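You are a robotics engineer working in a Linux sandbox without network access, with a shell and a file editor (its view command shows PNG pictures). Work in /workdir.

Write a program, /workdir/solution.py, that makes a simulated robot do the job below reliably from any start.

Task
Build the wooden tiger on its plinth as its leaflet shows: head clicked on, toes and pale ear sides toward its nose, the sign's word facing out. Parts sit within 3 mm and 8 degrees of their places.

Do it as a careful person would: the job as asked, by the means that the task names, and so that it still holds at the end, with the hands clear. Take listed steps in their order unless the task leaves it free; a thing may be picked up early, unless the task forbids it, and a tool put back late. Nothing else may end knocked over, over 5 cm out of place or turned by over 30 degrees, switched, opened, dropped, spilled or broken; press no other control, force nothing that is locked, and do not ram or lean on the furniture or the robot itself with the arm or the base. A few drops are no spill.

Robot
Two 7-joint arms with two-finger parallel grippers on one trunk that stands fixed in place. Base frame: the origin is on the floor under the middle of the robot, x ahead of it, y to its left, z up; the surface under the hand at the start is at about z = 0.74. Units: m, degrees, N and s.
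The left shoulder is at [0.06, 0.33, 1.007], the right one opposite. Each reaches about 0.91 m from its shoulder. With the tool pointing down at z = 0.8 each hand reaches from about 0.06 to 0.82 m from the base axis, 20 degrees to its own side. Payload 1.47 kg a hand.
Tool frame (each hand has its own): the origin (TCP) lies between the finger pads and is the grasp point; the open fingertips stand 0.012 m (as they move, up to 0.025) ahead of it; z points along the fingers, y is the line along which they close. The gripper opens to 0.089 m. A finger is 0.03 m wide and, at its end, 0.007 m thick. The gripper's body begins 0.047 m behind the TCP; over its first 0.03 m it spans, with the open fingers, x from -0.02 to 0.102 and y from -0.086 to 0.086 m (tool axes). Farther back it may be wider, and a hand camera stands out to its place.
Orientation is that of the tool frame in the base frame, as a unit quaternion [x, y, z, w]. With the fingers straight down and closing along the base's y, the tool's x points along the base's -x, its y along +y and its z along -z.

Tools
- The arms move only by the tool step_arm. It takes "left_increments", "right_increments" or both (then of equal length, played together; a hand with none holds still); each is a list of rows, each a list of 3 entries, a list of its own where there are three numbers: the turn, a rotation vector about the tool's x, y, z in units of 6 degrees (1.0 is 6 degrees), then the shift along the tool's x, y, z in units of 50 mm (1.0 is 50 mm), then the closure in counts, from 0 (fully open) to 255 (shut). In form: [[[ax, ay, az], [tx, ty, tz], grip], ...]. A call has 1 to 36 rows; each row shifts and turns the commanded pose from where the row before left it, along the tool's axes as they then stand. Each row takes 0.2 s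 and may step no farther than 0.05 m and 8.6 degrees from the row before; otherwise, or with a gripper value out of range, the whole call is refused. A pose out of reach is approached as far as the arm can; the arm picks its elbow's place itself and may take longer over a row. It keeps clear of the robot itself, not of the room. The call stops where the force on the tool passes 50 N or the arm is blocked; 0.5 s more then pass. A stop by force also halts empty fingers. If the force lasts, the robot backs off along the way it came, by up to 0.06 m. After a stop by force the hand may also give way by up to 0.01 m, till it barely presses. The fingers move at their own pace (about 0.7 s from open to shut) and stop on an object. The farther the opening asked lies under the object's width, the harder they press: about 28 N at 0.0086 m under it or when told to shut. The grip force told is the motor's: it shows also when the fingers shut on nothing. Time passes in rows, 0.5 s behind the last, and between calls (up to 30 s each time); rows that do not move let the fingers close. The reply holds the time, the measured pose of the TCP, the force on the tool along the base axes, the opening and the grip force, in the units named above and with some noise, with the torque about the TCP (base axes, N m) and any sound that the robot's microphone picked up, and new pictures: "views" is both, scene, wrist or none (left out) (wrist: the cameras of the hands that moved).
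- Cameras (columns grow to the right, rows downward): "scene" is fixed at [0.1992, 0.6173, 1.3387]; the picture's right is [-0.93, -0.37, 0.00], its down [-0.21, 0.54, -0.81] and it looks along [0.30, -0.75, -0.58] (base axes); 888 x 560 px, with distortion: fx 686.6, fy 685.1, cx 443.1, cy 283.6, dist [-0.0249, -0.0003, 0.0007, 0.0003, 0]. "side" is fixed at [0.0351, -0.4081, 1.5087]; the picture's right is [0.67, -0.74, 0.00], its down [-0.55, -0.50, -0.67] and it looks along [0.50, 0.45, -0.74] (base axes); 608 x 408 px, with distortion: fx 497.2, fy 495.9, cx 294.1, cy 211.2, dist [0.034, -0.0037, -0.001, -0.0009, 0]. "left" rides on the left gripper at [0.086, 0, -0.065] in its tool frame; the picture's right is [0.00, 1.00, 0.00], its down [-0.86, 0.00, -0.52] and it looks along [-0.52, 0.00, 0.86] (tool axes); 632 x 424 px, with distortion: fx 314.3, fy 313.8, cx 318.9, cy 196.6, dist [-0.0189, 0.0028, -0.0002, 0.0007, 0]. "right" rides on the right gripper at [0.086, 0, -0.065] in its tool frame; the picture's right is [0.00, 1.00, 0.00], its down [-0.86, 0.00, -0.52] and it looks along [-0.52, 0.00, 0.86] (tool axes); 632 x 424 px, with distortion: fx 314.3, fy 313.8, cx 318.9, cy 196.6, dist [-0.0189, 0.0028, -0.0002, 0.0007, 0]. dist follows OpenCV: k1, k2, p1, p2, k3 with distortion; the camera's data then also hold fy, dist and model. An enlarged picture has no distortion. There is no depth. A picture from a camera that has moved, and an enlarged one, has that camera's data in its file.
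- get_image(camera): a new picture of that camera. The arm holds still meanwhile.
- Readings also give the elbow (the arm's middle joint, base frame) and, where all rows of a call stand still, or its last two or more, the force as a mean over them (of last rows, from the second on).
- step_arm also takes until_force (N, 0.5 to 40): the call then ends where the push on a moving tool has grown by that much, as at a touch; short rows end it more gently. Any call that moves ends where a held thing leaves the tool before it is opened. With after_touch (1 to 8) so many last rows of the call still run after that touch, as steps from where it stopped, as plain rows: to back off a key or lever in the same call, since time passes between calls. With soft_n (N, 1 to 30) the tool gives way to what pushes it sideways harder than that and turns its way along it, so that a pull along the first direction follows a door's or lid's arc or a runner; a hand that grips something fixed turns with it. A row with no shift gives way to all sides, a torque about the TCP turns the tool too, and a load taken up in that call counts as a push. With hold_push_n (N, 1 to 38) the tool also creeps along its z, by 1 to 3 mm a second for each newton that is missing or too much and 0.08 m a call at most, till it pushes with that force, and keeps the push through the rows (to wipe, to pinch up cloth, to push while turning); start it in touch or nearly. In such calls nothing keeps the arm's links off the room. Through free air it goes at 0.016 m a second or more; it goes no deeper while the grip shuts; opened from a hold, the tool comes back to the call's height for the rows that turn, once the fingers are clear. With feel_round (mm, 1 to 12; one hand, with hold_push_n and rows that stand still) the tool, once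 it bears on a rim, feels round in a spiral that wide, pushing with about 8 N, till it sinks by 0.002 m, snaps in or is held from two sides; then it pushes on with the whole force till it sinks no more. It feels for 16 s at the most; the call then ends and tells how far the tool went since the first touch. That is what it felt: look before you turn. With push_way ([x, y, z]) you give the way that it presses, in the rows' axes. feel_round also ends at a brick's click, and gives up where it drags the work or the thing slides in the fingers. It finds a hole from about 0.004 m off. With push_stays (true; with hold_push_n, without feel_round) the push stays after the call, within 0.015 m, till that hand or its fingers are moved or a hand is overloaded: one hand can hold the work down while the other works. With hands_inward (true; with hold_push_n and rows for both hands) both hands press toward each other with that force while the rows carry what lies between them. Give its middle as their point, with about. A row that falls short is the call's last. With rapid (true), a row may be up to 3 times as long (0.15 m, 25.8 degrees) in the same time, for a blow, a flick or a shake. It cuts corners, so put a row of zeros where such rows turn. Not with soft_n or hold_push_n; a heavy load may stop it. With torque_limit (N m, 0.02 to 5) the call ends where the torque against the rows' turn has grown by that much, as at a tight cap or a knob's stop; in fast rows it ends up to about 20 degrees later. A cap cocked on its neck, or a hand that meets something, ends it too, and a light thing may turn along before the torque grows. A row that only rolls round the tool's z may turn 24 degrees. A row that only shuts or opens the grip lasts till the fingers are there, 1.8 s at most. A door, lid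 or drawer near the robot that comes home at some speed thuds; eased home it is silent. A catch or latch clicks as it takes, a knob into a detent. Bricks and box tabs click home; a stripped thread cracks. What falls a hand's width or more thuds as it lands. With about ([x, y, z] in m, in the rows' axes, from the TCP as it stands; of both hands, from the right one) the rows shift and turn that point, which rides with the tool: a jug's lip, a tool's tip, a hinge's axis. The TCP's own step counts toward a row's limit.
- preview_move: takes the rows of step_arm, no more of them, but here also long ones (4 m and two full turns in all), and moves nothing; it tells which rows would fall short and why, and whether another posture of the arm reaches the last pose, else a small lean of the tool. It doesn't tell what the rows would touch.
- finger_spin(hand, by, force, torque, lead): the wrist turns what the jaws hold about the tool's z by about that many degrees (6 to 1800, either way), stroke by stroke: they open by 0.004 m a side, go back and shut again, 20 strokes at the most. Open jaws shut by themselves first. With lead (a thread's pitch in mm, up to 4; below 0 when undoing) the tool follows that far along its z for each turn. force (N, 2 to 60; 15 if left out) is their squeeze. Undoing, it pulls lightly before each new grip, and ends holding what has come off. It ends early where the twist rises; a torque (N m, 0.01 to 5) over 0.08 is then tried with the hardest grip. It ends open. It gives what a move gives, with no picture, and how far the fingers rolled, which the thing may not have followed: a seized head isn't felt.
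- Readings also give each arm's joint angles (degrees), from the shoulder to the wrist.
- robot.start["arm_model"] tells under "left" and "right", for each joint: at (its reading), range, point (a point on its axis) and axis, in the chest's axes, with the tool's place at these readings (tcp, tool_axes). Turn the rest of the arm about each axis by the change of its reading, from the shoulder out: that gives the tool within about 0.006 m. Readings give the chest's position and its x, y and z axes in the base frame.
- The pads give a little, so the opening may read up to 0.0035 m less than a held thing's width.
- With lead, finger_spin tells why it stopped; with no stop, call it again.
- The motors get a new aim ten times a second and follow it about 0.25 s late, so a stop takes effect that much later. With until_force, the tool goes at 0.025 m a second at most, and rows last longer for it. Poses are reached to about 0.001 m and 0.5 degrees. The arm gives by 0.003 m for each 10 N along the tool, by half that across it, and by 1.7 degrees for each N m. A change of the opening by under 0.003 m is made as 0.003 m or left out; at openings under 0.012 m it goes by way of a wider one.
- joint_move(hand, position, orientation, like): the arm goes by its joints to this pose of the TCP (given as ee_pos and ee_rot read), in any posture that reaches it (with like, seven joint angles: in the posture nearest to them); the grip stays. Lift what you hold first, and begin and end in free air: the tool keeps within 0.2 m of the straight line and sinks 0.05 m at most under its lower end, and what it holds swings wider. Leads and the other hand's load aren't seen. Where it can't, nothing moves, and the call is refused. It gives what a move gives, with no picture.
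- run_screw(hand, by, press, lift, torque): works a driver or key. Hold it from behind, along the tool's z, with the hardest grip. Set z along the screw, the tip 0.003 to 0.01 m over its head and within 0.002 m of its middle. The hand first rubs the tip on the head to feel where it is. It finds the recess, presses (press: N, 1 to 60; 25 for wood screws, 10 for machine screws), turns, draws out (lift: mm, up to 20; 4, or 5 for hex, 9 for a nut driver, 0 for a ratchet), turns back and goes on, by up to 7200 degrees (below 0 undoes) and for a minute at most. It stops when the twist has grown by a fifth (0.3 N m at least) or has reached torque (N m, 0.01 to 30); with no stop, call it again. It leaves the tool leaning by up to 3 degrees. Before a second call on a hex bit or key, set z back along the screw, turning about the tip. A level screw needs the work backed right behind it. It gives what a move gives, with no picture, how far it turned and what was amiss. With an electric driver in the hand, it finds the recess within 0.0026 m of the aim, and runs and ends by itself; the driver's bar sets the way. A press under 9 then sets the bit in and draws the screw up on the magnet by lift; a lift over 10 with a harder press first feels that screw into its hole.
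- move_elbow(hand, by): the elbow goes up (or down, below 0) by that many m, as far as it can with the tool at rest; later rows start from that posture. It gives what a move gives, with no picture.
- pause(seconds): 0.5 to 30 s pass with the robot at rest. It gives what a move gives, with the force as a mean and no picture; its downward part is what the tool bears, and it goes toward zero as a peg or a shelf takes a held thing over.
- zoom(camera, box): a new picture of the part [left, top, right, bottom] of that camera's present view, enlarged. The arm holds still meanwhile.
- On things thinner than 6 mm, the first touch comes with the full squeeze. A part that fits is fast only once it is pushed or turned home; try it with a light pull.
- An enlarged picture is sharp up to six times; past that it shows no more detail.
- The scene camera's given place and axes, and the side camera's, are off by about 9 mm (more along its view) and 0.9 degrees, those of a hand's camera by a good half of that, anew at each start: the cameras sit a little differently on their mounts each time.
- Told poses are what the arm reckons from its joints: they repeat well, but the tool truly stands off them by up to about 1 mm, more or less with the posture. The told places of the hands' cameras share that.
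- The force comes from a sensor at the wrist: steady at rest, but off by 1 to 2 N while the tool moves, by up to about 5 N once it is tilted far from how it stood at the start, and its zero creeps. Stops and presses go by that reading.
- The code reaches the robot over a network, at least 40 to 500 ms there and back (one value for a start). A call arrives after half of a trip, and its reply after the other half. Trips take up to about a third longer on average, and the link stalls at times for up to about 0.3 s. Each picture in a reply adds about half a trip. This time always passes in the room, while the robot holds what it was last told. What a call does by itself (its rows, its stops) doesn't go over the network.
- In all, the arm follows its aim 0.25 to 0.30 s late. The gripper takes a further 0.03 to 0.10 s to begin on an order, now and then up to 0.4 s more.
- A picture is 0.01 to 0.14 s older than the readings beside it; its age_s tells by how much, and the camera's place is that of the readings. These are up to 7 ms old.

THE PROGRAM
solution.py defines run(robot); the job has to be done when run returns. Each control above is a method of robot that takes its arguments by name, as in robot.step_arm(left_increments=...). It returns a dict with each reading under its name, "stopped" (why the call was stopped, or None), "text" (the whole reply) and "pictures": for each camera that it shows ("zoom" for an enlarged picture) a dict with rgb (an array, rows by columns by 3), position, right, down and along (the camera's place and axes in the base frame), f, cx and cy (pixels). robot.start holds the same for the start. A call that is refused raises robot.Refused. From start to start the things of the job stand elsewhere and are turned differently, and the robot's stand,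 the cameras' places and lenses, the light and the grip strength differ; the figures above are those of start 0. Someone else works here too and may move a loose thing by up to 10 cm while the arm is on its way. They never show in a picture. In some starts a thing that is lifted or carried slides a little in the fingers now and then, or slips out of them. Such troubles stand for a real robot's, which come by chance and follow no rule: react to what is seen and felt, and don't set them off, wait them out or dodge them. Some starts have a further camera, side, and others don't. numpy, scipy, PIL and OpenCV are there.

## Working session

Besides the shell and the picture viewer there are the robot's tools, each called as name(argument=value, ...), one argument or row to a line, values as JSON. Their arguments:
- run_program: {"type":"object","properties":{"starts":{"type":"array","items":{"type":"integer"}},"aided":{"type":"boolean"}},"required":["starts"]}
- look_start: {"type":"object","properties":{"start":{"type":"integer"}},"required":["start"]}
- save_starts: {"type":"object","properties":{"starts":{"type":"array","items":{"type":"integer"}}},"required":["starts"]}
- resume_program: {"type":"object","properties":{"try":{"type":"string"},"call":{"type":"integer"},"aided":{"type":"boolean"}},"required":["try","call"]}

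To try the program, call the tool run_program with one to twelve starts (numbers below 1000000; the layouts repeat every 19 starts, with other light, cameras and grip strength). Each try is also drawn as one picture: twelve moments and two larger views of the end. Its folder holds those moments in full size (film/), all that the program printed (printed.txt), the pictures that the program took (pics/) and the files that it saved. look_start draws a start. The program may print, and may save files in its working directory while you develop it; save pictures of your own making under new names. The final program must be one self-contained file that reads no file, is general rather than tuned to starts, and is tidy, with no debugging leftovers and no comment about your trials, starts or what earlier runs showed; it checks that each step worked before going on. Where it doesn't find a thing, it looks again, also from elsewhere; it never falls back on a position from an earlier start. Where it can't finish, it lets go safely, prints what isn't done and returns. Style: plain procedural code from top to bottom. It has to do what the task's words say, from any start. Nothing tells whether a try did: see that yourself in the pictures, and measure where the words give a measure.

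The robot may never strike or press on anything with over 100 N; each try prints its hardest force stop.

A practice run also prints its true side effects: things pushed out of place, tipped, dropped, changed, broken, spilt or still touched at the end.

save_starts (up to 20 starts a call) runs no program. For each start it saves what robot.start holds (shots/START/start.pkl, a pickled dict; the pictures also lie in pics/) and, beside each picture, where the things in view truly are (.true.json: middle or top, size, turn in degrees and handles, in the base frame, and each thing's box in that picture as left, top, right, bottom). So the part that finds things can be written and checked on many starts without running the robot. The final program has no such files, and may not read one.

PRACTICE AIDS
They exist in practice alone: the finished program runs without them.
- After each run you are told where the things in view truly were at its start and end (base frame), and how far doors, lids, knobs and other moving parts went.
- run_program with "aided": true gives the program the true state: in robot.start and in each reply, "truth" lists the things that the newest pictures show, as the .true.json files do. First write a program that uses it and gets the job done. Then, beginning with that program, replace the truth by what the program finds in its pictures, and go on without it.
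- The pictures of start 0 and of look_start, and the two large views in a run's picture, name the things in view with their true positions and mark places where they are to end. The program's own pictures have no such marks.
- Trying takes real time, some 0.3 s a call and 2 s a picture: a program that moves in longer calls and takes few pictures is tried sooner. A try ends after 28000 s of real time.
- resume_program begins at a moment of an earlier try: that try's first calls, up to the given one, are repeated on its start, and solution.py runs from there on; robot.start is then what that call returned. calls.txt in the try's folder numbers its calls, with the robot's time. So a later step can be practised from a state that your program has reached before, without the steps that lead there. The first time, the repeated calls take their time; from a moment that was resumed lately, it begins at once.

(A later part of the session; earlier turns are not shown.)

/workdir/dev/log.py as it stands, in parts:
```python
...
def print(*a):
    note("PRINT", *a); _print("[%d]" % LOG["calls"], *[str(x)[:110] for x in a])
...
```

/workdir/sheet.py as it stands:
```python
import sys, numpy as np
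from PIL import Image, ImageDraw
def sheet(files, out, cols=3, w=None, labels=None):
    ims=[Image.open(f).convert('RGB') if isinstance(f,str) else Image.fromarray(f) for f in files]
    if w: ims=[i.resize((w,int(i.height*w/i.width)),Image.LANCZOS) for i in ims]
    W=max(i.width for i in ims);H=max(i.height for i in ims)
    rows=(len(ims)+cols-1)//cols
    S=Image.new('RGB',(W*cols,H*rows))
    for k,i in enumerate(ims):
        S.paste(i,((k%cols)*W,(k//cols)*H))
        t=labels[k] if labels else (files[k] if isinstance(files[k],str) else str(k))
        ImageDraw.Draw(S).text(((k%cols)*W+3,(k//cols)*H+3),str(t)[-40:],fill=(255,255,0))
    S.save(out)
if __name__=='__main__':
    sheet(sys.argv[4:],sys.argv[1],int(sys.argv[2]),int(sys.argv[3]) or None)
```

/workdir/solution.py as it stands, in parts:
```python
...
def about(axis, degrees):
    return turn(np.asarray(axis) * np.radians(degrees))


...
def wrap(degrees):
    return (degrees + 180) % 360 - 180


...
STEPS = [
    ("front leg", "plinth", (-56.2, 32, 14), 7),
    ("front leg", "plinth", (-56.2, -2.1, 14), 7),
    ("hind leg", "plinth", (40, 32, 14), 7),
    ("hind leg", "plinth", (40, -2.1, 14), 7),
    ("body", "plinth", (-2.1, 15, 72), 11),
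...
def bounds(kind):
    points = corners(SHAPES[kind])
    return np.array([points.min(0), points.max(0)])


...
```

run_program(
  starts=[135,136,137,138,139,140],
)

```text
start 135: the program ran to its end; ended at 787 s after 388 calls; force stops 0; side effects: none; picture: runs/028_start135/film.png
truly, at the start (base frame, m): tiger plinth middle [0.555, 0.077, 0.751], turned 173.0 degrees; front leg middle [0.359, 0.111, 0.774], turned -32.0 degrees; front leg middle [0.372, 0.227, 0.774], turned 92.0 degrees; hind leg middle [0.499, 0.245, 0.774], turned 177.0 degrees; hind leg middle [0.491, 0.321, 0.774], turned 53.0 degrees; tiger body middle [0.602, 0.288, 0.779], turned -117.0 degrees; neck ruff middle [0.699, -0.224, 0.747], turned -154.0 degrees; tiger ear middle [0.59, -0.1, 0.763], turned -90.0 degrees; tiger ear middle [0.59, -0.15, 0.763], turned -90.0 degrees; tiger tail middle [0.644, -0.054, 0.748], turned 129.0 degrees; name sign middle [0.537, -0.155, 0.761], turned -90.0 degrees; tiger head middle [0.445, -0.066, 0.763], turned 58.0 degrees; leaf sprig middle [0.425, -0.34, 0.795], turned -90.0 degrees; leaf sprig middle [0.485, -0.34, 0.795], turned -90.0 degrees; short rose stem middle [0.545, -0.34, 0.812], turned -90.0 degrees; long rose stem middle [0.605, -0.338, 0.832], turned -90.0 degrees
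truly, at the end (base frame, m): tiger plinth middle [0.555, 0.077, 0.751], turned 173.0 degrees; front leg middle [0.607, 0.038, 0.788], turned 173.0 degrees; front leg middle [0.611, 0.072, 0.788], turned 173.0 degrees; hind leg middle [0.515, 0.084, 0.788], turned 173.0 degrees; hind leg middle [0.511, 0.049, 0.788], turned 173.0 degrees; tiger body middle [0.555, 0.062, 0.851], turned 173.0 degrees; neck ruff middle [0.603, 0.055, 0.871], turned -119.0 degrees; tiger ear middle [0.6, 0.072, 0.931], turned 173.0 degrees; tiger ear middle [0.597, 0.041, 0.931], turned 174.0 degrees; tiger tail middle [0.489, 0.069, 0.896], turned 173.0 degrees; name sign middle [0.56, 0.116, 0.771], turned 174.0 degrees; tiger head middle [0.609, 0.055, 0.902], turned 173.0 degrees; leaf sprig middle [0.425, -0.34, 0.795], turned -90.0 degrees; leaf sprig middle [0.485, -0.4, 0.795], turned -90.0 degrees; moss block middle [0.385, -0.59, 0.758], turned -90.0 degrees; leaf sprig middle [0.485, -0.34, 0.795], turned -90.0 degrees
truly, parts that move: light switch rocker turns from -7 (shut) to 7 (open) degrees: 7 at the start, 7 to 7 on the way, 7 at the end
The tiger is built.

start 136: the program ran to its end; ended at 680 s after 405 calls; force stops 0; side effects: none; picture: runs/028_start136/film.png
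truly, at the start (base frame, m): tiger plinth middle [0.389, 0.003, 0.751], turned -87.0 degrees; front leg middle [0.349, 0.153, 0.774], turned -153.0 degrees; front leg middle [0.426, 0.198, 0.774], turned 143.0 degrees; hind leg middle [0.286, 0.025, 0.774], turned -172.0 degrees; hind leg middle [0.435, 0.268, 0.774], turned 23.0 degrees; tiger body middle [0.561, 0.168, 0.779], turned 80.0 degrees; neck ruff middle [0.545, -0.063, 0.747], turned 138.0 degrees; tiger ear middle [0.516, -0.166, 0.763], turned -73.0 degrees; tiger ear middle [0.53, -0.214, 0.763], turned -73.0 degrees; tiger tail middle [0.527, 0.04, 0.747], turned -50.0 degrees; name sign middle [0.481, -0.234, 0.761], turned -73.0 degrees; tiger head middle [0.318, -0.258, 0.763], turned -73.0 degrees; long rose stem middle [0.506, -0.388, 0.832], turned -90.0 degrees; short rose stem middle [0.445, -0.39, 0.812], turned -90.0 degrees; parts stand middle [0.508, -0.226, 0.748], turned -73.0 degrees; long rose stem middle [0.506, -0.448, 0.832], turned -90.0 degrees
truly, at the end (base frame, m): tiger plinth middle [0.389, 0.003, 0.751], turned -87.0 degrees; front leg middle [0.385, 0.059, 0.788], turned -87.0 degrees; front leg middle [0.419, 0.061, 0.788], turned -87.0 degrees; hind leg middle [0.424, -0.036, 0.788], turned -87.0 degrees; hind leg middle [0.389, -0.038, 0.788], turned -87.0 degrees; tiger body middle [0.405, 0.005, 0.851], turned -88.0 degrees; neck ruff middle [0.403, 0.052, 0.871], turned -81.0 degrees; tiger ear middle [0.419, 0.049, 0.931], turned -86.0 degrees; tiger ear middle [0.388, 0.049, 0.931], turned -87.0 degrees; tiger tail middle [0.408, -0.061, 0.896], turned -88.0 degrees; name sign middle [0.35, 0.001, 0.771], turned -87.0 degrees; tiger head middle [0.403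, 0.06, 0.902], turned -87.0 degrees; leaf sprig middle [0.325, -0.39, 0.795], turned -90.0 degrees; leaf sprig middle [0.385, -0.45, 0.795], turned -90.0 degrees; leaf sprig middle [0.385, -0.39, 0.795], turned -90.0 degrees; short rose stem middle [0.445, -0.45, 0.812], turned -90.0 degrees
The tiger is built.

start 137: the program ran to its end; ended at 863 s after 461 calls; force stops 0; side effects: none; picture: runs/028_start137/film.png
truly, at the start (base frame, m): tiger plinth middle [0.422, 0.103, 0.751], turned 92.0 degrees; front leg middle [0.345, 0.344, 0.774], turned 59.0 degrees; front leg middle [0.249, 0.344, 0.774], turned 158.0 degrees; hind leg middle [0.283, 0.265, 0.774], turned 169.0 degrees; hind leg middle [0.469, 0.28, 0.774], turned 141.0 degrees; tiger body middle [0.607, 0.292, 0.779], turned 127.0 degrees; neck ruff middle [0.272, -0.169, 0.747], turned -140.0 degrees; tiger ear middle [0.501, -0.06, 0.763], turned -88.0 degrees; tiger ear middle [0.503, -0.11, 0.763], turned -88.0 degrees; tiger tail middle [0.36, -0.053, 0.747], turned -95.0 degrees; name sign middle [0.45, -0.117, 0.761], turned -88.0 degrees; tiger head middle [0.277, 0.167, 0.763], turned -141.0 degrees; long rose stem middle [0.505, -0.338, 0.832], turned -90.0 degrees; parts stand middle [0.478, -0.116, 0.748], turned -88.0 degrees; short rose stem middle [0.445, -0.34, 0.812], turned -90.0 degrees; leaf sprig middle [0.385, -0.34, 0.795], turned -90.0 degrees
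truly, at the end (base frame, m): tiger plinth middle [0.422, 0.103, 0.751], turned 92.0 degrees; front leg middle [0.392, 0.045, 0.788], turned 92.0 degrees; front leg middle [0.427, 0.047, 0.788], turned 92.0 degrees; hind leg middle [0.422, 0.144, 0.788], turned 92.0 degrees; hind leg middle [0.388, 0.142, 0.788], turned 92.0 degrees; tiger body middle [0.408, 0.101, 0.851], turned 92.0 degrees; neck ruff middle [0.41, 0.053, 0.871], turned 57.0 degrees; tiger ear middle [0.425, 0.058, 0.931], turned 93.0 degrees; tiger ear middle [0.394, 0.056, 0.931], turned 92.0 degrees; tiger tail middle [0.405, 0.165, 0.896], turned 92.0 degrees; name sign middle [0.461, 0.104, 0.771], turned 92.0 degrees; tiger head middle [0.41, 0.046, 0.902], turned 93.0 degrees; leaf sprig middle [0.385, -0.4, 0.795], turned -90.0 degrees; leaf sprig middle [0.325, -0.34, 0.795], turned -90.0 degrees; short rose stem middle [0.445, -0.4, 0.812], turned -90.0 degrees; leaf sprig middle [0.385, -0.34, 0.795], turned -90.0 degrees
The tiger is built.

start 138: the program ran to its end; ended at 853 s after 482 calls; force stops 0; side effects: none; picture: runs/028_start138/film.png
truly, at the start (base frame, m): tiger plinth middle [0.422, 0.146, 0.751], turned -89.0 degrees; front leg middle [0.267, -0.003, 0.774], turned 178.0 degrees; front leg middle [0.293, 0.398, 0.774], turned -124.0 degrees; hind leg middle [0.389, 0.353, 0.774], turned -69.0 degrees; hind leg middle [0.293, 0.265, 0.774], turned -165.0 degrees; tiger body middle [0.494, 0.349, 0.779], turned 107.0 degrees; neck ruff middle [0.543, 0.157, 0.747], turned -2.0 degrees; tiger ear middle [0.477, -0.09, 0.763], turned -120.0 degrees; tiger ear middle [0.452, -0.133, 0.763], turned -120.0 degrees; tiger tail middle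 [0.546, 0.027, 0.747], turned 6.0 degrees; name sign middle [0.404, -0.111, 0.761], turned -120.0 degrees; tiger head middle [0.286, 0.165, 0.763], turned -99.0 degrees; parts stand middle [0.428, -0.125, 0.748], turned -120.0 degrees; long rose stem middle [0.505, -0.289, 0.832], turned -90.0 degrees; tiger leaflet middle [0.699, 0.208, 0.873], turned -89.0 degrees; short rose stem middle [0.445, -0.29, 0.812], turned -90.0 degrees
truly, at the end (base frame, m): tiger plinth middle [0.423, 0.147, 0.751], turned -89.0 degrees; front leg middle [0.455, 0.203, 0.788], turned -89.0 degrees; front leg middle [0.421, 0.203, 0.788], turned -89.0 degrees; hind leg middle [0.456, 0.106, 0.788], turned -89.0 degrees; hind leg middle [0.421, 0.106, 0.788], turned -89.0 degrees; tiger body middle [0.439, 0.147, 0.851], turned -90.0 degrees; neck ruff middle [0.438, 0.196, 0.871], turned 0.0 degrees; tiger ear middle [0.423, 0.191, 0.931], turned -89.0 degrees; tiger ear middle [0.454, 0.191, 0.931], turned -87.0 degrees; tiger tail middle [0.439, 0.081, 0.896], turned -90.0 degrees; name sign middle [0.382, 0.146, 0.771], turned -89.0 degrees; tiger head middle [0.438, 0.202, 0.902], turned -89.0 degrees; leaf sprig middle [0.385, -0.35, 0.795], turned -90.0 degrees; moss block middle [0.285, -0.54, 0.758], turned -90.0 degrees; leaf sprig middle [0.325, -0.29, 0.795], turned -90.0 degrees; short rose stem middle [0.445, -0.35, 0.812], turned -90.0 degrees
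truly, parts that move: light switch rocker turns from -7 (shut) to 7 (open) degrees: 7 at the start, 7 to 7 on the way, 7 at the end
The tiger is built.

start 139: the program ran to its end; ended at 801 s after 507 calls; force stops 0; side effects: none; picture: runs/028_start139/film.png
truly, at the start (base frame, m): tiger plinth middle [0.488, 0.037, 0.751], turned 0.0 degrees; front leg middle [0.276, 0.328, 0.774], turned 129.0 degrees; front leg middle [0.405, 0.335, 0.774], turned 162.0 degrees; hind leg middle [0.461, 0.212, 0.774], turned -39.0 degrees; hind leg middle [0.284, 0.262, 0.774], turned 14.0 degrees; tiger body middle [0.579, 0.337, 0.779], turned -170.0 degrees; neck ruff middle [0.33, 0.118, 0.747], turned -30.0 degrees; tiger ear middle [0.525, -0.123, 0.763], turned -77.0 degrees; tiger ear middle [0.536, -0.172, 0.763], turned -77.0 degrees; tiger tail middle [0.34, -0.009, 0.748], turned -151.0 degrees; name sign middle [0.486, -0.189, 0.761], turned -77.0 degrees; tiger head middle [0.346, -0.228, 0.763], turned 146.0 degrees; parts stand middle [0.513, -0.182, 0.748], turned -77.0 degrees; long rose stem middle [0.505, -0.338, 0.832], turned -90.0 degrees; short rose stem middle [0.445, -0.34, 0.812], turned -90.0 degrees; leaf sprig middle [0.385, -0.34, 0.795], turned -90.0 degrees
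truly, at the end (base frame, m): tiger plinth middle [0.488, 0.037, 0.751], turned 0.0 degrees; front leg middle [0.433, 0.035, 0.788], turned 0.0 degrees; front leg middle [0.433, 0.07, 0.788], turned -1.0 degrees; hind leg middle [0.53, 0.069, 0.788], turned -1.0 degrees; hind leg middle [0.53, 0.034, 0.788], turned 0.0 degrees; tiger body middle [0.489, 0.051, 0.851], turned -1.0 degrees; neck ruff middle [0.442, 0.052, 0.871], turned 112.0 degrees; tiger ear middle [0.445, 0.068, 0.931], turned 0.0 degrees; tiger ear middle [0.445, 0.036, 0.931], turned 0.0 degrees; tiger tail middle [0.554, 0.051, 0.896], turned -2.0 degrees; name sign middle [0.488, -0.002, 0.771], turned 0.0 degrees; tiger head middle [0.434, 0.052, 0.902], turned 0.0 degrees; leaf sprig middle [0.385, -0.4, 0.795], turned -90.0 degrees; leaf sprig middle [0.325, -0.34, 0.795], turned -90.0 degrees; short rose stem middle [0.445, -0.4, 0.812], turned -90.0 degrees; leaf sprig middle [0.385, -0.34, 0.795], turned -90.0 degrees
truly, parts that move: light switch rocker turns from -7 (shut) to 7 (open) degrees: 7 at the start, 7 to 7 on the way, 7 at the end
The tiger is built.

start 140: the program ran to its end; ended at 726 s after 438 calls; force stops 0; side effects: none; picture: runs/028_start140/film.png
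truly, at the start (base frame, m): tiger plinth middle [0.368, -0.071, 0.751], turned 86.0 degrees; front leg middle [0.443, 0.078, 0.774], turned 16.0 degrees; front leg middle [0.524, 0.128, 0.774], turned -147.0 degrees; hind leg middle [0.382, 0.252, 0.774], turned 6.0 degrees; hind leg middle [0.373, 0.138, 0.774], turned 162.0 degrees; tiger body middle [0.558, 0.254, 0.779], turned 152.0 degrees; neck ruff middle [0.348, -0.27, 0.747], turned 95.0 degrees; tiger ear middle [0.525, -0.113, 0.763], turned -80.0 degrees; tiger ear middle [0.534, -0.162, 0.763], turned -80.0 degrees; tiger tail middle [0.52, -0.27, 0.747], turned -85.0 degrees; name sign middle [0.483, -0.176, 0.761], turned -80.0 degrees; tiger head middle [0.493, -0.01, 0.763], turned -122.0 degrees; long rose stem middle [0.556, -0.388, 0.832], turned -90.0 degrees; leaf sprig middle [0.375, -0.39, 0.795], turned -90.0 degrees; leaf sprig middle [0.435, -0.39, 0.795], turned -90.0 degrees; short rose stem middle [0.495, -0.39, 0.812], turned -90.0 degrees
truly, at the end (base frame, m): tiger plinth middle [0.368, -0.071, 0.751], turned 86.0 degrees; front leg middle [0.367, -0.127, 0.788], turned 86.0 degrees; front leg middle [0.332, -0.125, 0.788], turned 86.0 degrees; hind leg middle [0.374, -0.03, 0.788], turned 86.0 degrees; hind leg middle [0.34, -0.028, 0.788], turned 86.0 degrees; tiger body middle [0.354, -0.07, 0.851], turned 86.0 degrees; neck ruff middle [0.35, -0.118, 0.871], turned 63.0 degrees; tiger ear middle [0.335, -0.113, 0.931], turned 86.0 degrees; tiger ear middle [0.366, -0.115, 0.931], turned 86.0 degrees; tiger tail middle [0.358, -0.006, 0.896], turned 87.0 degrees; name sign middle [0.408, -0.073, 0.771], turned 86.0 degrees; tiger head middle [0.35, -0.125, 0.902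], turned 86.0 degrees; leaf sprig middle [0.375, -0.39, 0.795], turned -90.0 degrees; leaf sprig middle [0.435, -0.45, 0.795], turned -90.0 degrees; leaf sprig middle [0.435, -0.39, 0.795], turned -90.0 degrees; short rose stem middle [0.495, -0.45, 0.812], turned -90.0 degrees
The tiger is built.
```

View /workdir/runs/027_start132/film.png

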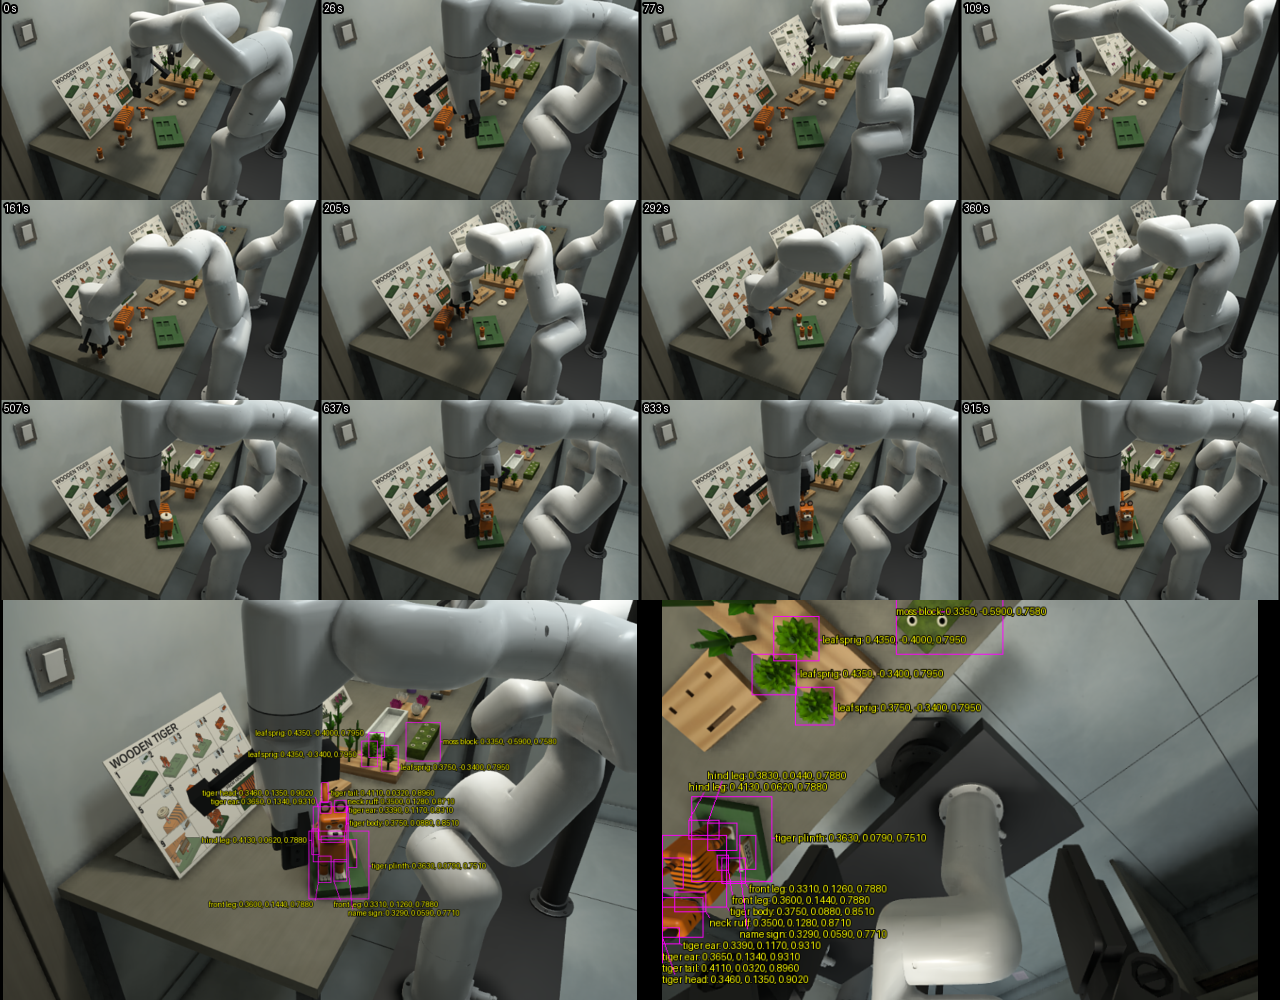

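run_program(
  starts=[141,142,143,144,145,146],
)

```text
start 141: the program ran to its end; ended at 1030 s after 580 calls; force stops 0; side effects: none; picture: runs/029_start141/film.png
truly, at the start (base frame, m): tiger plinth middle [0.412, 0.13, 0.751], turned -84.0 degrees; front leg middle [0.37, 0.293, 0.774], turned 72.0 degrees; front leg middle [0.34, 0.407, 0.774], turned 169.0 degrees; hind leg middle [0.52, 0.086, 0.774], turned -136.0 degrees; hind leg middle [0.282, 0.102, 0.774], turned 136.0 degrees; tiger body middle [0.457, 0.374, 0.779], turned 1.0 degrees; neck ruff middle [0.326, -0.038, 0.747], turned 171.0 degrees; tiger ear middle [0.537, -0.092, 0.763], turned -102.0 degrees; tiger ear middle [0.527, -0.141, 0.763], turned -102.0 degrees; tiger tail middle [0.23, -0.027, 0.747], turned 129.0 degrees; name sign middle [0.474, -0.134, 0.761], turned -102.0 degrees; tiger head middle [0.304, -0.147, 0.763], turned -178.0 degrees; long rose stem middle [0.505, -0.288, 0.832], turned -90.0 degrees; short rose stem middle [0.445, -0.29, 0.812], turned -90.0 degrees; leaf sprig middle [0.385, -0.29, 0.795], turned -90.0 degrees; long rose stem middle [0.506, -0.348, 0.832], turned -90.0 degrees
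truly, at the end (base frame, m): tiger plinth middle [0.412, 0.13, 0.751], turned -84.0 degrees; front leg middle [0.439, 0.188, 0.788], turned -84.0 degrees; front leg middle [0.405, 0.186, 0.788], turned -85.0 degrees; hind leg middle [0.449, 0.092, 0.788], turned -84.0 degrees; hind leg middle [0.415, 0.089, 0.788], turned -84.0 degrees; tiger body middle [0.428, 0.132, 0.851], turned -84.0 degrees; neck ruff middle [0.423, 0.18, 0.871], turned -2.0 degrees; tiger ear middle [0.439, 0.177, 0.931], turned -84.0 degrees; tiger ear middle [0.409, 0.173, 0.931], turned -83.0 degrees; tiger tail middle [0.435, 0.067, 0.896], turned -84.0 degrees; name sign middle [0.373, 0.126, 0.771], turned -84.0 degrees; tiger head middle [0.423, 0.186, 0.902], turned -84.0 degrees; leaf sprig middle [0.385, -0.35, 0.795], turned -90.0 degrees; moss block middle [0.285, -0.54, 0.758], turned -90.0 degrees; leaf sprig middle [0.325, -0.29, 0.795], turned -90.0 degrees; short rose stem middle [0.445, -0.35, 0.812], turned -90.0 degrees
Taking stock, since the body is not where it was.
Taking stock, since the ear slipped out of the fingers.
The tiger is built.

start 142: the program ran to its end; ended at 708 s after 408 calls; force stops 0; side effects: none; picture: runs/029_start142/film.png
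truly, at the start (base frame, m): tiger plinth middle [0.438, 0.012, 0.751], turned -90.0 degrees; front leg middle [0.393, 0.175, 0.774], turned -105.0 degrees; front leg middle [0.333, 0.005, 0.774], turned -83.0 degrees; hind leg middle [0.3, 0.235, 0.774], turned -1.0 degrees; hind leg middle [0.54, 0.035, 0.774], turned -143.0 degrees; tiger body middle [0.482, 0.256, 0.779], turned -6.0 degrees; neck ruff middle [0.623, -0.203, 0.747], turned -86.0 degrees; tiger ear middle [0.521, -0.156, 0.763], turned -82.0 degrees; tiger ear middle [0.527, -0.206, 0.763], turned -82.0 degrees; tiger tail middle [0.548, -0.054, 0.748], turned -18.0 degrees; name sign middle [0.475, -0.218, 0.761], turned -82.0 degrees; tiger head middle [0.32, -0.088, 0.763], turned -76.0 degrees; long rose stem middle [0.556, -0.388, 0.832], turned -90.0 degrees; leaf sprig middle [0.435, -0.39, 0.795], turned -90.0 degrees; short rose stem middle [0.495, -0.39, 0.812], turned -90.0 degrees; leaf sprig middle [0.375, -0.39, 0.795], turned -90.0 degrees
truly, at the end (base frame, m): tiger plinth middle [0.439, 0.013, 0.751], turned -90.0 degrees; front leg middle [0.437, 0.069, 0.788], turned -90.0 degrees; front leg middle [0.471, 0.069, 0.788], turned -90.0 degrees; hind leg middle [0.437, -0.028, 0.788], turned -90.0 degrees; hind leg middle [0.471, -0.028, 0.788], turned -90.0 degrees; tiger body middle [0.455, 0.014, 0.851], turned -90.0 degrees; neck ruff middle [0.455, 0.062, 0.871], turned -68.0 degrees; tiger ear middle [0.44, 0.058, 0.931], turned -88.0 degrees; tiger ear middle [0.47, 0.058, 0.931], turned -89.0 degrees; tiger tail middle [0.455, -0.052, 0.896], turned -91.0 degrees; name sign middle [0.398, 0.012, 0.771], turned -90.0 degrees; tiger head middle [0.455, 0.069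, 0.902], turned -90.0 degrees; leaf sprig middle [0.375, -0.39, 0.795], turned -90.0 degrees; leaf sprig middle [0.435, -0.45, 0.795], turned -90.0 degrees; leaf sprig middle [0.435, -0.39, 0.795], turned -90.0 degrees; short rose stem middle [0.495, -0.45, 0.812], turned -90.0 degrees
truly, parts that move: light switch rocker turns from -7 (shut) to 7 (open) degrees: 7 at the start, 7 to 7 on the way, 7 at the end
The tiger is built.

start 143: the program ran to its end; ended at 650 s after 422 calls; force stops 0; side effects: none; picture: runs/029_start143/film.png
truly, at the start (base frame, m): tiger plinth middle [0.531, 0.007, 0.751], turned 117.0 degrees; front leg middle [0.414, 0.25, 0.774], turned 123.0 degrees; front leg middle [0.34, -0.077, 0.774], turned 149.0 degrees; hind leg middle [0.36, 0.19, 0.774], turned -8.0 degrees; hind leg middle [0.332, 0.036, 0.774], turned 3.0 degrees; tiger body middle [0.54, 0.213, 0.779], turned 89.0 degrees; neck ruff middle [0.374, -0.179, 0.747], turned -23.0 degrees; tiger ear middle [0.537, -0.153, 0.763], turned -89.0 degrees; tiger ear middle [0.538, -0.203, 0.763], turned -89.0 degrees; tiger tail middle [0.642, -0.239, 0.747], turned -149.0 degrees; name sign middle [0.485, -0.209, 0.761], turned -89.0 degrees; tiger head middle [0.375, -0.273, 0.763], turned -38.0 degrees; long rose stem middle [0.556, -0.388, 0.832], turned -90.0 degrees; leaf sprig middle [0.435, -0.39, 0.795], turned -90.0 degrees; short rose stem middle [0.495, -0.39, 0.812], turned -90.0 degrees; leaf sprig middle [0.375, -0.39, 0.795], turned -90.0 degrees
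truly, at the end (base frame, m): tiger plinth middle [0.531, 0.008, 0.751], turned 117.0 degrees; front leg middle [0.559, -0.041, 0.788], turned 117.0 degrees; front leg middle [0.529, -0.056, 0.788], turned 117.0 degrees; hind leg middle [0.515, 0.045, 0.788], turned 118.0 degrees; hind leg middle [0.484, 0.03, 0.788], turned 117.0 degrees; tiger body middle [0.519, 0.001, 0.851], turned 117.0 degrees; neck ruff middle [0.541, -0.041, 0.871], turned -153.0 degrees; tiger ear middle [0.525, -0.045, 0.931], turned 117.0 degrees; tiger ear middle [0.554, -0.031, 0.931], turned 118.0 degrees; tiger tail middle [0.489, 0.059, 0.896], turned 118.0 degrees; name sign middle [0.567, 0.026, 0.771], turned 118.0 degrees; tiger head middle [0.544, -0.048, 0.902], turned 117.0 degrees; leaf sprig middle [0.375, -0.39, 0.795], turned -90.0 degrees; leaf sprig middle [0.435, -0.45, 0.795], turned -90.0 degrees; leaf sprig middle [0.435, -0.39, 0.795], turned -90.0 degrees; short rose stem middle [0.495, -0.45, 0.812], turned -90.0 degrees
truly, parts that move: light switch rocker turns from -7 (shut) to 7 (open) degrees: 7 at the start, 7 to 7 on the way, 7 at the end
The tiger is built.

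start 144: the program ran to its end; ended at 858 s after 491 calls; force stops 0; side effects: none; picture: runs/029_start144/film.png
truly, at the start (base frame, m): tiger plinth middle [0.477, 0.067, 0.751], turned -159.0 degrees; front leg middle [0.368, 0.2, 0.774], turned 67.0 degrees; front leg middle [0.376, 0.288, 0.774], turned 61.0 degrees; hind leg middle [0.319, 0.172, 0.774], turned 89.0 degrees; hind leg middle [0.267, 0.325, 0.774], turned -50.0 degrees; tiger body middle [0.492, 0.296, 0.779], turned -57.0 degrees; neck ruff middle [0.28, 0.052, 0.747], turned -30.0 degrees; tiger ear middle [0.468, -0.085, 0.763], turned -89.0 degrees; tiger ear middle [0.469, -0.135, 0.763], turned -89.0 degrees; tiger tail middle [0.558, -0.153, 0.747], turned -130.0 degrees; name sign middle [0.416, -0.142, 0.761], turned -89.0 degrees; tiger head middle [0.282, -0.048, 0.763], turned 16.0 degrees; parts stand middle [0.444, -0.141, 0.748], turned -89.0 degrees; long rose stem middle [0.505, -0.338, 0.832], turned -90.0 degrees; short rose stem middle [0.445, -0.34, 0.812], turned -90.0 degrees; tiger leaflet middle [0.714, 0.038, 0.873], turned -89.0 degrees
truly, at the end (base frame, m): tiger plinth middle [0.477, 0.068, 0.751], turned -159.0 degrees; front leg middle [0.541, 0.059, 0.788], turned -159.0 degrees; front leg middle [0.529, 0.091, 0.788], turned -159.0 degrees; hind leg middle [0.451, 0.023, 0.788], turned -159.0 degrees; hind leg middle [0.438, 0.055, 0.788], turned -159.0 degrees; tiger body middle [0.483, 0.055, 0.851], turned -158.0 degrees; neck ruff middle [0.529, 0.073, 0.871], turned -142.0 degrees; tiger ear middle [0.53, 0.057, 0.931], turned -158.0 degrees; tiger ear middle [0.519, 0.085, 0.931], turned -157.0 degrees; tiger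 tail middle [0.422, 0.03, 0.896], turned -159.0 degrees; name sign middle [0.463, 0.105, 0.771], turned -159.0 degrees; tiger head middle [0.535, 0.075, 0.902], turned -158.0 degrees; leaf sprig middle [0.385, -0.4, 0.795], turned -90.0 degrees; leaf sprig middle [0.325, -0.34, 0.795], turned -90.0 degrees; short rose stem middle [0.445, -0.4, 0.812], turned -90.0 degrees; leaf sprig middle [0.385, -0.34, 0.795], turned -90.0 degrees
Taking stock, since the hind leg slipped out of the fingers.
The tiger is built.

start 145: the program ran to its end; ended at 724 s after 445 calls; force stops 0; side effects: none; picture: runs/029_start145/film.png
truly, at the start (base frame, m): tiger plinth middle [0.464, 0.014, 0.751], turned 121.0 degrees; front leg middle [0.295, 0.208, 0.774], turned 67.0 degrees; front leg middle [0.453, 0.168, 0.774], turned 171.0 degrees; hind leg middle [0.357, -0.156, 0.774], turned 32.0 degrees; hind leg middle [0.392, 0.188, 0.774], turned 39.0 degrees; tiger body middle [0.485, 0.274, 0.779], turned -75.0 degrees; neck ruff middle [0.295, 0.126, 0.747], turned 162.0 degrees; tiger ear middle [0.48, -0.145, 0.763], turned -82.0 degrees; tiger ear middle [0.487, -0.195, 0.763], turned -82.0 degrees; tiger tail middle [0.276, -0.2, 0.748], turned 118.0 degrees; name sign middle [0.435, -0.207, 0.761], turned -82.0 degrees; tiger head middle [0.272, -0.03, 0.763], turned 129.0 degrees; long rose stem middle [0.506, -0.388, 0.832], turned -90.0 degrees; parts stand middle [0.463, -0.203, 0.748], turned -82.0 degrees; short rose stem middle [0.445, -0.39, 0.812], turned -90.0 degrees; leaf sprig middle [0.385, -0.39, 0.795], turned -90.0 degrees
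truly, at the end (base frame, m): tiger plinth middle [0.464, 0.014, 0.751], turned 121.0 degrees; front leg middle [0.495, -0.032, 0.788], turned 121.0 degrees; front leg middle [0.465, -0.05, 0.788], turned 121.0 degrees; hind leg middle [0.445, 0.051, 0.788], turned 121.0 degrees; hind leg middle [0.416, 0.033, 0.788], turned 121.0 degrees; tiger body middle [0.452, 0.007, 0.851], turned 121.0 degrees; neck ruff middle [0.477, -0.033, 0.871], turned 9.0 degrees; tiger ear middle [0.488, -0.023, 0.931], turned 122.0 degrees; tiger ear middle [0.461, -0.039, 0.931], turned 122.0 degrees; tiger tail middle [0.419, 0.062, 0.896], turned 121.0 degrees; name sign middle [0.499, 0.035, 0.771], turned 121.0 degrees; tiger head middle [0.48, -0.04, 0.902], turned 121.0 degrees; leaf sprig middle [0.325, -0.39, 0.795], turned -90.0 degrees; leaf sprig middle [0.385, -0.45, 0.795], turned -90.0 degrees; leaf sprig middle [0.385, -0.39, 0.795], turned -90.0 degrees; short rose stem middle [0.445, -0.45, 0.812], turned -90.0 degrees
Taking stock, since the sign slipped out of the fingers.
The tiger is built.

start 146: the program ran to its end; ended at 711 s after 427 calls; force stops 0; side effects: none; picture: runs/029_start146/film.png
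truly, at the start (base frame, m): tiger plinth middle [0.371, 0.107, 0.751], turned -45.0 degrees; front leg middle [0.537, 0.139, 0.774], turned -16.0 degrees; front leg middle [0.402, 0.28, 0.774], turned -40.0 degrees; hind leg middle [0.617, 0.236, 0.774], turned -120.0 degrees; hind leg middle [0.327, 0.41, 0.774], turned 77.0 degrees; tiger body middle [0.526, 0.312, 0.779], turned 83.0 degrees; neck ruff middle [0.33, -0.108, 0.747], turned -68.0 degrees; tiger ear middle [0.51, -0.091, 0.763], turned -114.0 degrees; tiger ear middle [0.49, -0.137, 0.763], turned -114.0 degrees; tiger tail middle [0.668, -0.215, 0.747], turned 157.0 degrees; name sign middle [0.44, -0.12, 0.761], turned -114.0 degrees; tiger head middle [0.571, 0.047, 0.763], turned 76.0 degrees; leaf sprig middle [0.435, -0.29, 0.795], turned -90.0 degrees; short rose stem middle [0.495, -0.29, 0.812], turned -90.0 degrees; long rose stem middle [0.555, -0.288, 0.832], turned -90.0 degrees; leaf sprig middle [0.375, -0.29, 0.795], turned -90.0 degrees
truly, at the end (base frame, m): tiger plinth middle [0.371, 0.107, 0.751], turned -45.0 degrees; front leg middle [0.355, 0.17, 0.788], turned -45.0 degrees; front leg middle [0.331, 0.146, 0.788], turned -45.0 degrees; hind leg middle [0.423, 0.1, 0.788], turned -45.0 degrees; hind leg middle [0.399, 0.076, 0.788], turned -46.0 degrees; tiger body middle [0.382, 0.117, 0.851], turned -46.0 degrees; neck ruff middle [0.348, 0.152, 0.871], turned -158.0 degrees; tiger ear middle [0.363, 0.16, 0.931], turned -44.0 degrees; tiger ear middle [0.34, 0.138, 0.931], turned -44.0 degrees; tiger tail middle [0.427, 0.07, 0.896], turned -46.0 degrees; name sign middle [0.342, 0.079, 0.771], turned -46.0 degrees; tiger head middle [0.343, 0.157, 0.902],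 turned -46.0 degrees; moss block middle [0.335, -0.54, 0.758], turned -90.0 degrees; leaf sprig middle [0.435, -0.35, 0.795], turned -90.0 degrees; leaf sprig middle [0.375, -0.29, 0.795], turned -90.0 degrees; short rose stem middle [0.495, -0.35, 0.812], turned -90.0 degrees
truly, parts that move: light switch rocker turns from -7 (shut) to 7 (open) degrees: 7 at the start, 7 to 7 on the way, 7 at the end
The tiger is built.
```

```bash
cd /workdir; export OMP_NUM_THREADS=1 OPENBLAS_NUM_THREADS=1; cat > /tmp/chk.py <<'EOF'
exec(open('/workdir/dev/env.py').read())
# order: plinth, 2 front, 2 hind, body, ruff, 2 ears, tail, sign, head (x y yaw)
D='''128 543 181 -84 535 236 -84 569 240 -84 580 143 -84 546 140 -84 559 182 -84 554 231 0 539 224 -83 570 228 -83 566 116 -84 502 176 -84 553 237 -84
129 531 64 -40 509 125 -40 487 98 -40 583 62 -40 561 36 -40 540 76 -40 504 107 0 497 93 -40 517 116 -39 590 35 -40 506 33 -40 498 112 -40
130 509 85 -1 454 83 -1 454 118 -1 552 116 -1 551 81 -1 511 99 -1 463 100 0 467 115 -1 466 84 -1 576 97 -2 509 45 -1 456 100 -1
131 495 60 -90 528 116 -90 494 116 -91 493 19 -89 528 19 -90 511 60 -90 511 108 0 527 105 -90 496 105 -89 512 -6 -90 455 60 -90 511 115 -90
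132 363 79 -58 331 126 -58 360 144 -58 413 62 -58 383 44 -57 375 88 -58 350 128 0 339 117 -56 365 134 -57 411 32 -58 329 59 -58 346 135 -58
133 556 67 -177 613 72 -177 615 38 -177 516 67 -177 518 33 -177 558 51 -176 607 54 0 603 39 -175 601 70 -176 493 47 -176 554 107 -176 613 55 -176
134 408 161 -91 442 217 -91 408 218 -91 441 120 -91 406 121 -91 425 162 -91 426 211 0 441 205 -91 410 206 -90 424 96 -90 368 162 -90 425 217 -91
135 555 77 173 607 38 173 611 72 173 515 84 173 511 49 173 555 62 173 603 55 0 600 72 173 597 41 174 489 69 173 560 116 174 609 55 173
136 389 3 -87 385 59 -87 419 61 -87 424 -36 -87 389 -38 -87 405 5 -88 403 52 0 419 49 -86 388 49 -87 408 -61 -88 350 1 -87 403 60 -87
137 422 103 92 392 45 92 427 47 92 422 144 92 388 142 92 408 101 92 410 53 0 425 58 93 394 56 92 405 165 92 461 104 92 410 46 93
138 423 147 -89 455 203 -89 421 203 -89 456 106 -89 421 106 -89 439 147 -90 438 196 0 423 191 -89 454 191 -87 439 81 -90 382 146 -89 438 202 -89
139 488 37 0 433 35 0 433 70 -1 530 69 -1 530 34 0 489 51 -1 442 52 0 445 68 0 445 36 0 554 51 -2 488 -2 0 434 52 0
140 368 -71 86 367 -127 86 332 -125 86 374 -30 86 340 -28 86 354 -70 86 350 -118 0 335 -113 86 366 -115 86 358 -6 87 408 -73 86 350 -125 86
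141 412 130 -84 439 188 -84 405 186 -85 449 92 -84 415 89 -84 428 132 -84 423 180 0 439 177 -84 409 173 -83 435 67 -84 373 126 -84 423 186 -84
142 439 13 -90 437 69 -90 471 69 -90 437 -28 -90 471 -28 -90 455 14 -90 455 62 0 440 58 -88 470 58 -89 455 -52 -91 398 12 -90 455 69 -90
143 531 8 117 559 -41 117 529 -56 117 515 45 118 484 30 117 519 1 117 541 -41 0 525 -45 117 554 -31 118 489 59 118 567 26 118 544 -48 117
144 477 68 -159 541 59 -159 529 91 -159 451 23 -159 438 55 -159 483 55 -158 529 73 0 530 57 -158 519 85 -157 422 30 -159 463 105 -159 535 75 -158
145 464 14 121 495 -32 121 465 -50 121 445 51 121 416 33 121 452 7 121 477 -33 0 488 -23 122 461 -39 122 419 62 121 499 35 121 480 -40 121
146 371 107 -45 355 170 -45 331 146 -45 423 100 -45 399 76 -46 382 117 -46 348 152 0 363 160 -44 340 138 -44 427 70 -46 342 79 -46 343 157 -46'''
K=['front leg']*2+['hind leg']*2+['body','ruff','ear','ear','tail','sign','head']
P={'plinth':np.zeros(3)};nom={}
for kind,host,place,_ in STEPS:
    p=P[host]+place;P[kind]=p;nom.setdefault(kind,[]).append((p+bounds(kind).mean(0)*1e3)[:2])
print({k:np.round(v,1).tolist() for k,v in nom.items()})
rel={}
for l in D.split('\n'):
    a=np.array(l.split(),float);r=a[1:].reshape(-1,3);R=about(Z,r[0,2])[:2,:2];e=[];g=[]
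    for k,x in zip(K,r[1:]):
        q=(x[:2]-r[0,:2])@R;d=min((q-n for n in nom[k]),key=np.linalg.norm);rel.setdefault(k,[]).append(d);e.append(np.linalg.norm(d));g.append(0 if k=='ruff' else abs(wrap(x[2]-r[0,2])))
    print(int(a[0]),'max %.1f mm (%s), %d deg'%(max(e),K[np.argmax(e)],max(g)))
for k,v in rel.items(): print(k,np.mean(v,0).round(1),np.std(v,0).round(1))
EOF
python /tmp/chk.py; cmp solution.py runs/029_start146/solution.py && cmp solution.py runs/027_start128/solution.py && echo same file
python - <<'EOF'
import glob,sys
sys.path.insert(0,'/workdir')
from sheet import sheet
from PIL import Image
import numpy as np
ims=[];lab=[]
for r in ('029_start141','029_start145'):
    for f in sorted(glob.glob(f'/workdir/runs/{r}/pics/*zoom*.png'))[-6:]:
        ims.append(np.array(Image.open(f).convert('RGB')));lab.append(r[4:]+' '+f.split('/')[-1])
sheet(ims,'/workdir/pics/a.png',4,400,lab)
EOF
```

```text
{'front leg': [[-56.3, 32.0], [-56.3, -2.1]], 'hind leg': [[41.0, 32.0], [41.0, -2.1]], 'body': [[-2.1, 15.0]], 'ruff': [[-50.1, 15.0]], 'head': [[-57.6, 15.0]], 'ear': [[-46.1, 30.5], [-46.1, -0.5]], 'tail': [[61.2, 15.0]], 'sign': [[0.0, -41.0]]}
128 max 5.9 mm (tail), 1 deg
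129 max 2.7 mm (tail), 1 deg
130 max 5.8 mm (tail), 1 deg
131 max 5.2 mm (tail), 1 deg
132 max 4.1 mm (tail), 2 deg
133 max 3.2 mm (tail), 2 deg
134 max 4.1 mm (tail), 1 deg
135 max 3.5 mm (tail), 1 deg
136 max 3.7 mm (tail), 1 deg
137 max 2.0 mm (sign), 1 deg
138 max 5.0 mm (tail), 2 deg
139 max 4.9 mm (tail), 2 deg
140 max 3.0 mm (tail), 1 deg
141 max 4.0 mm (tail), 1 deg
142 max 3.9 mm (tail), 2 deg
143 max 3.4 mm (tail), 1 deg
144 max 3.8 mm (tail), 2 deg
145 max 3.7 mm (ruff), 1 deg
146 max 4.8 mm (tail), 1 deg
front leg [0.2 0.2] [0.6 0.7]
hind leg [0.1 0.2] [0.6 0.7]
body [1.7 0.1] [0.9 1. ]
ruff [1.6 0.2] [1.2 1.1]
ear [1.7 0.3] [0.9 1.1]
tail [3.8 0.3] [1.1 1.2]
sign [0.  1.1] [0.5 0.7]
head [2.1 0.2] [1.  0.9]
same file
```

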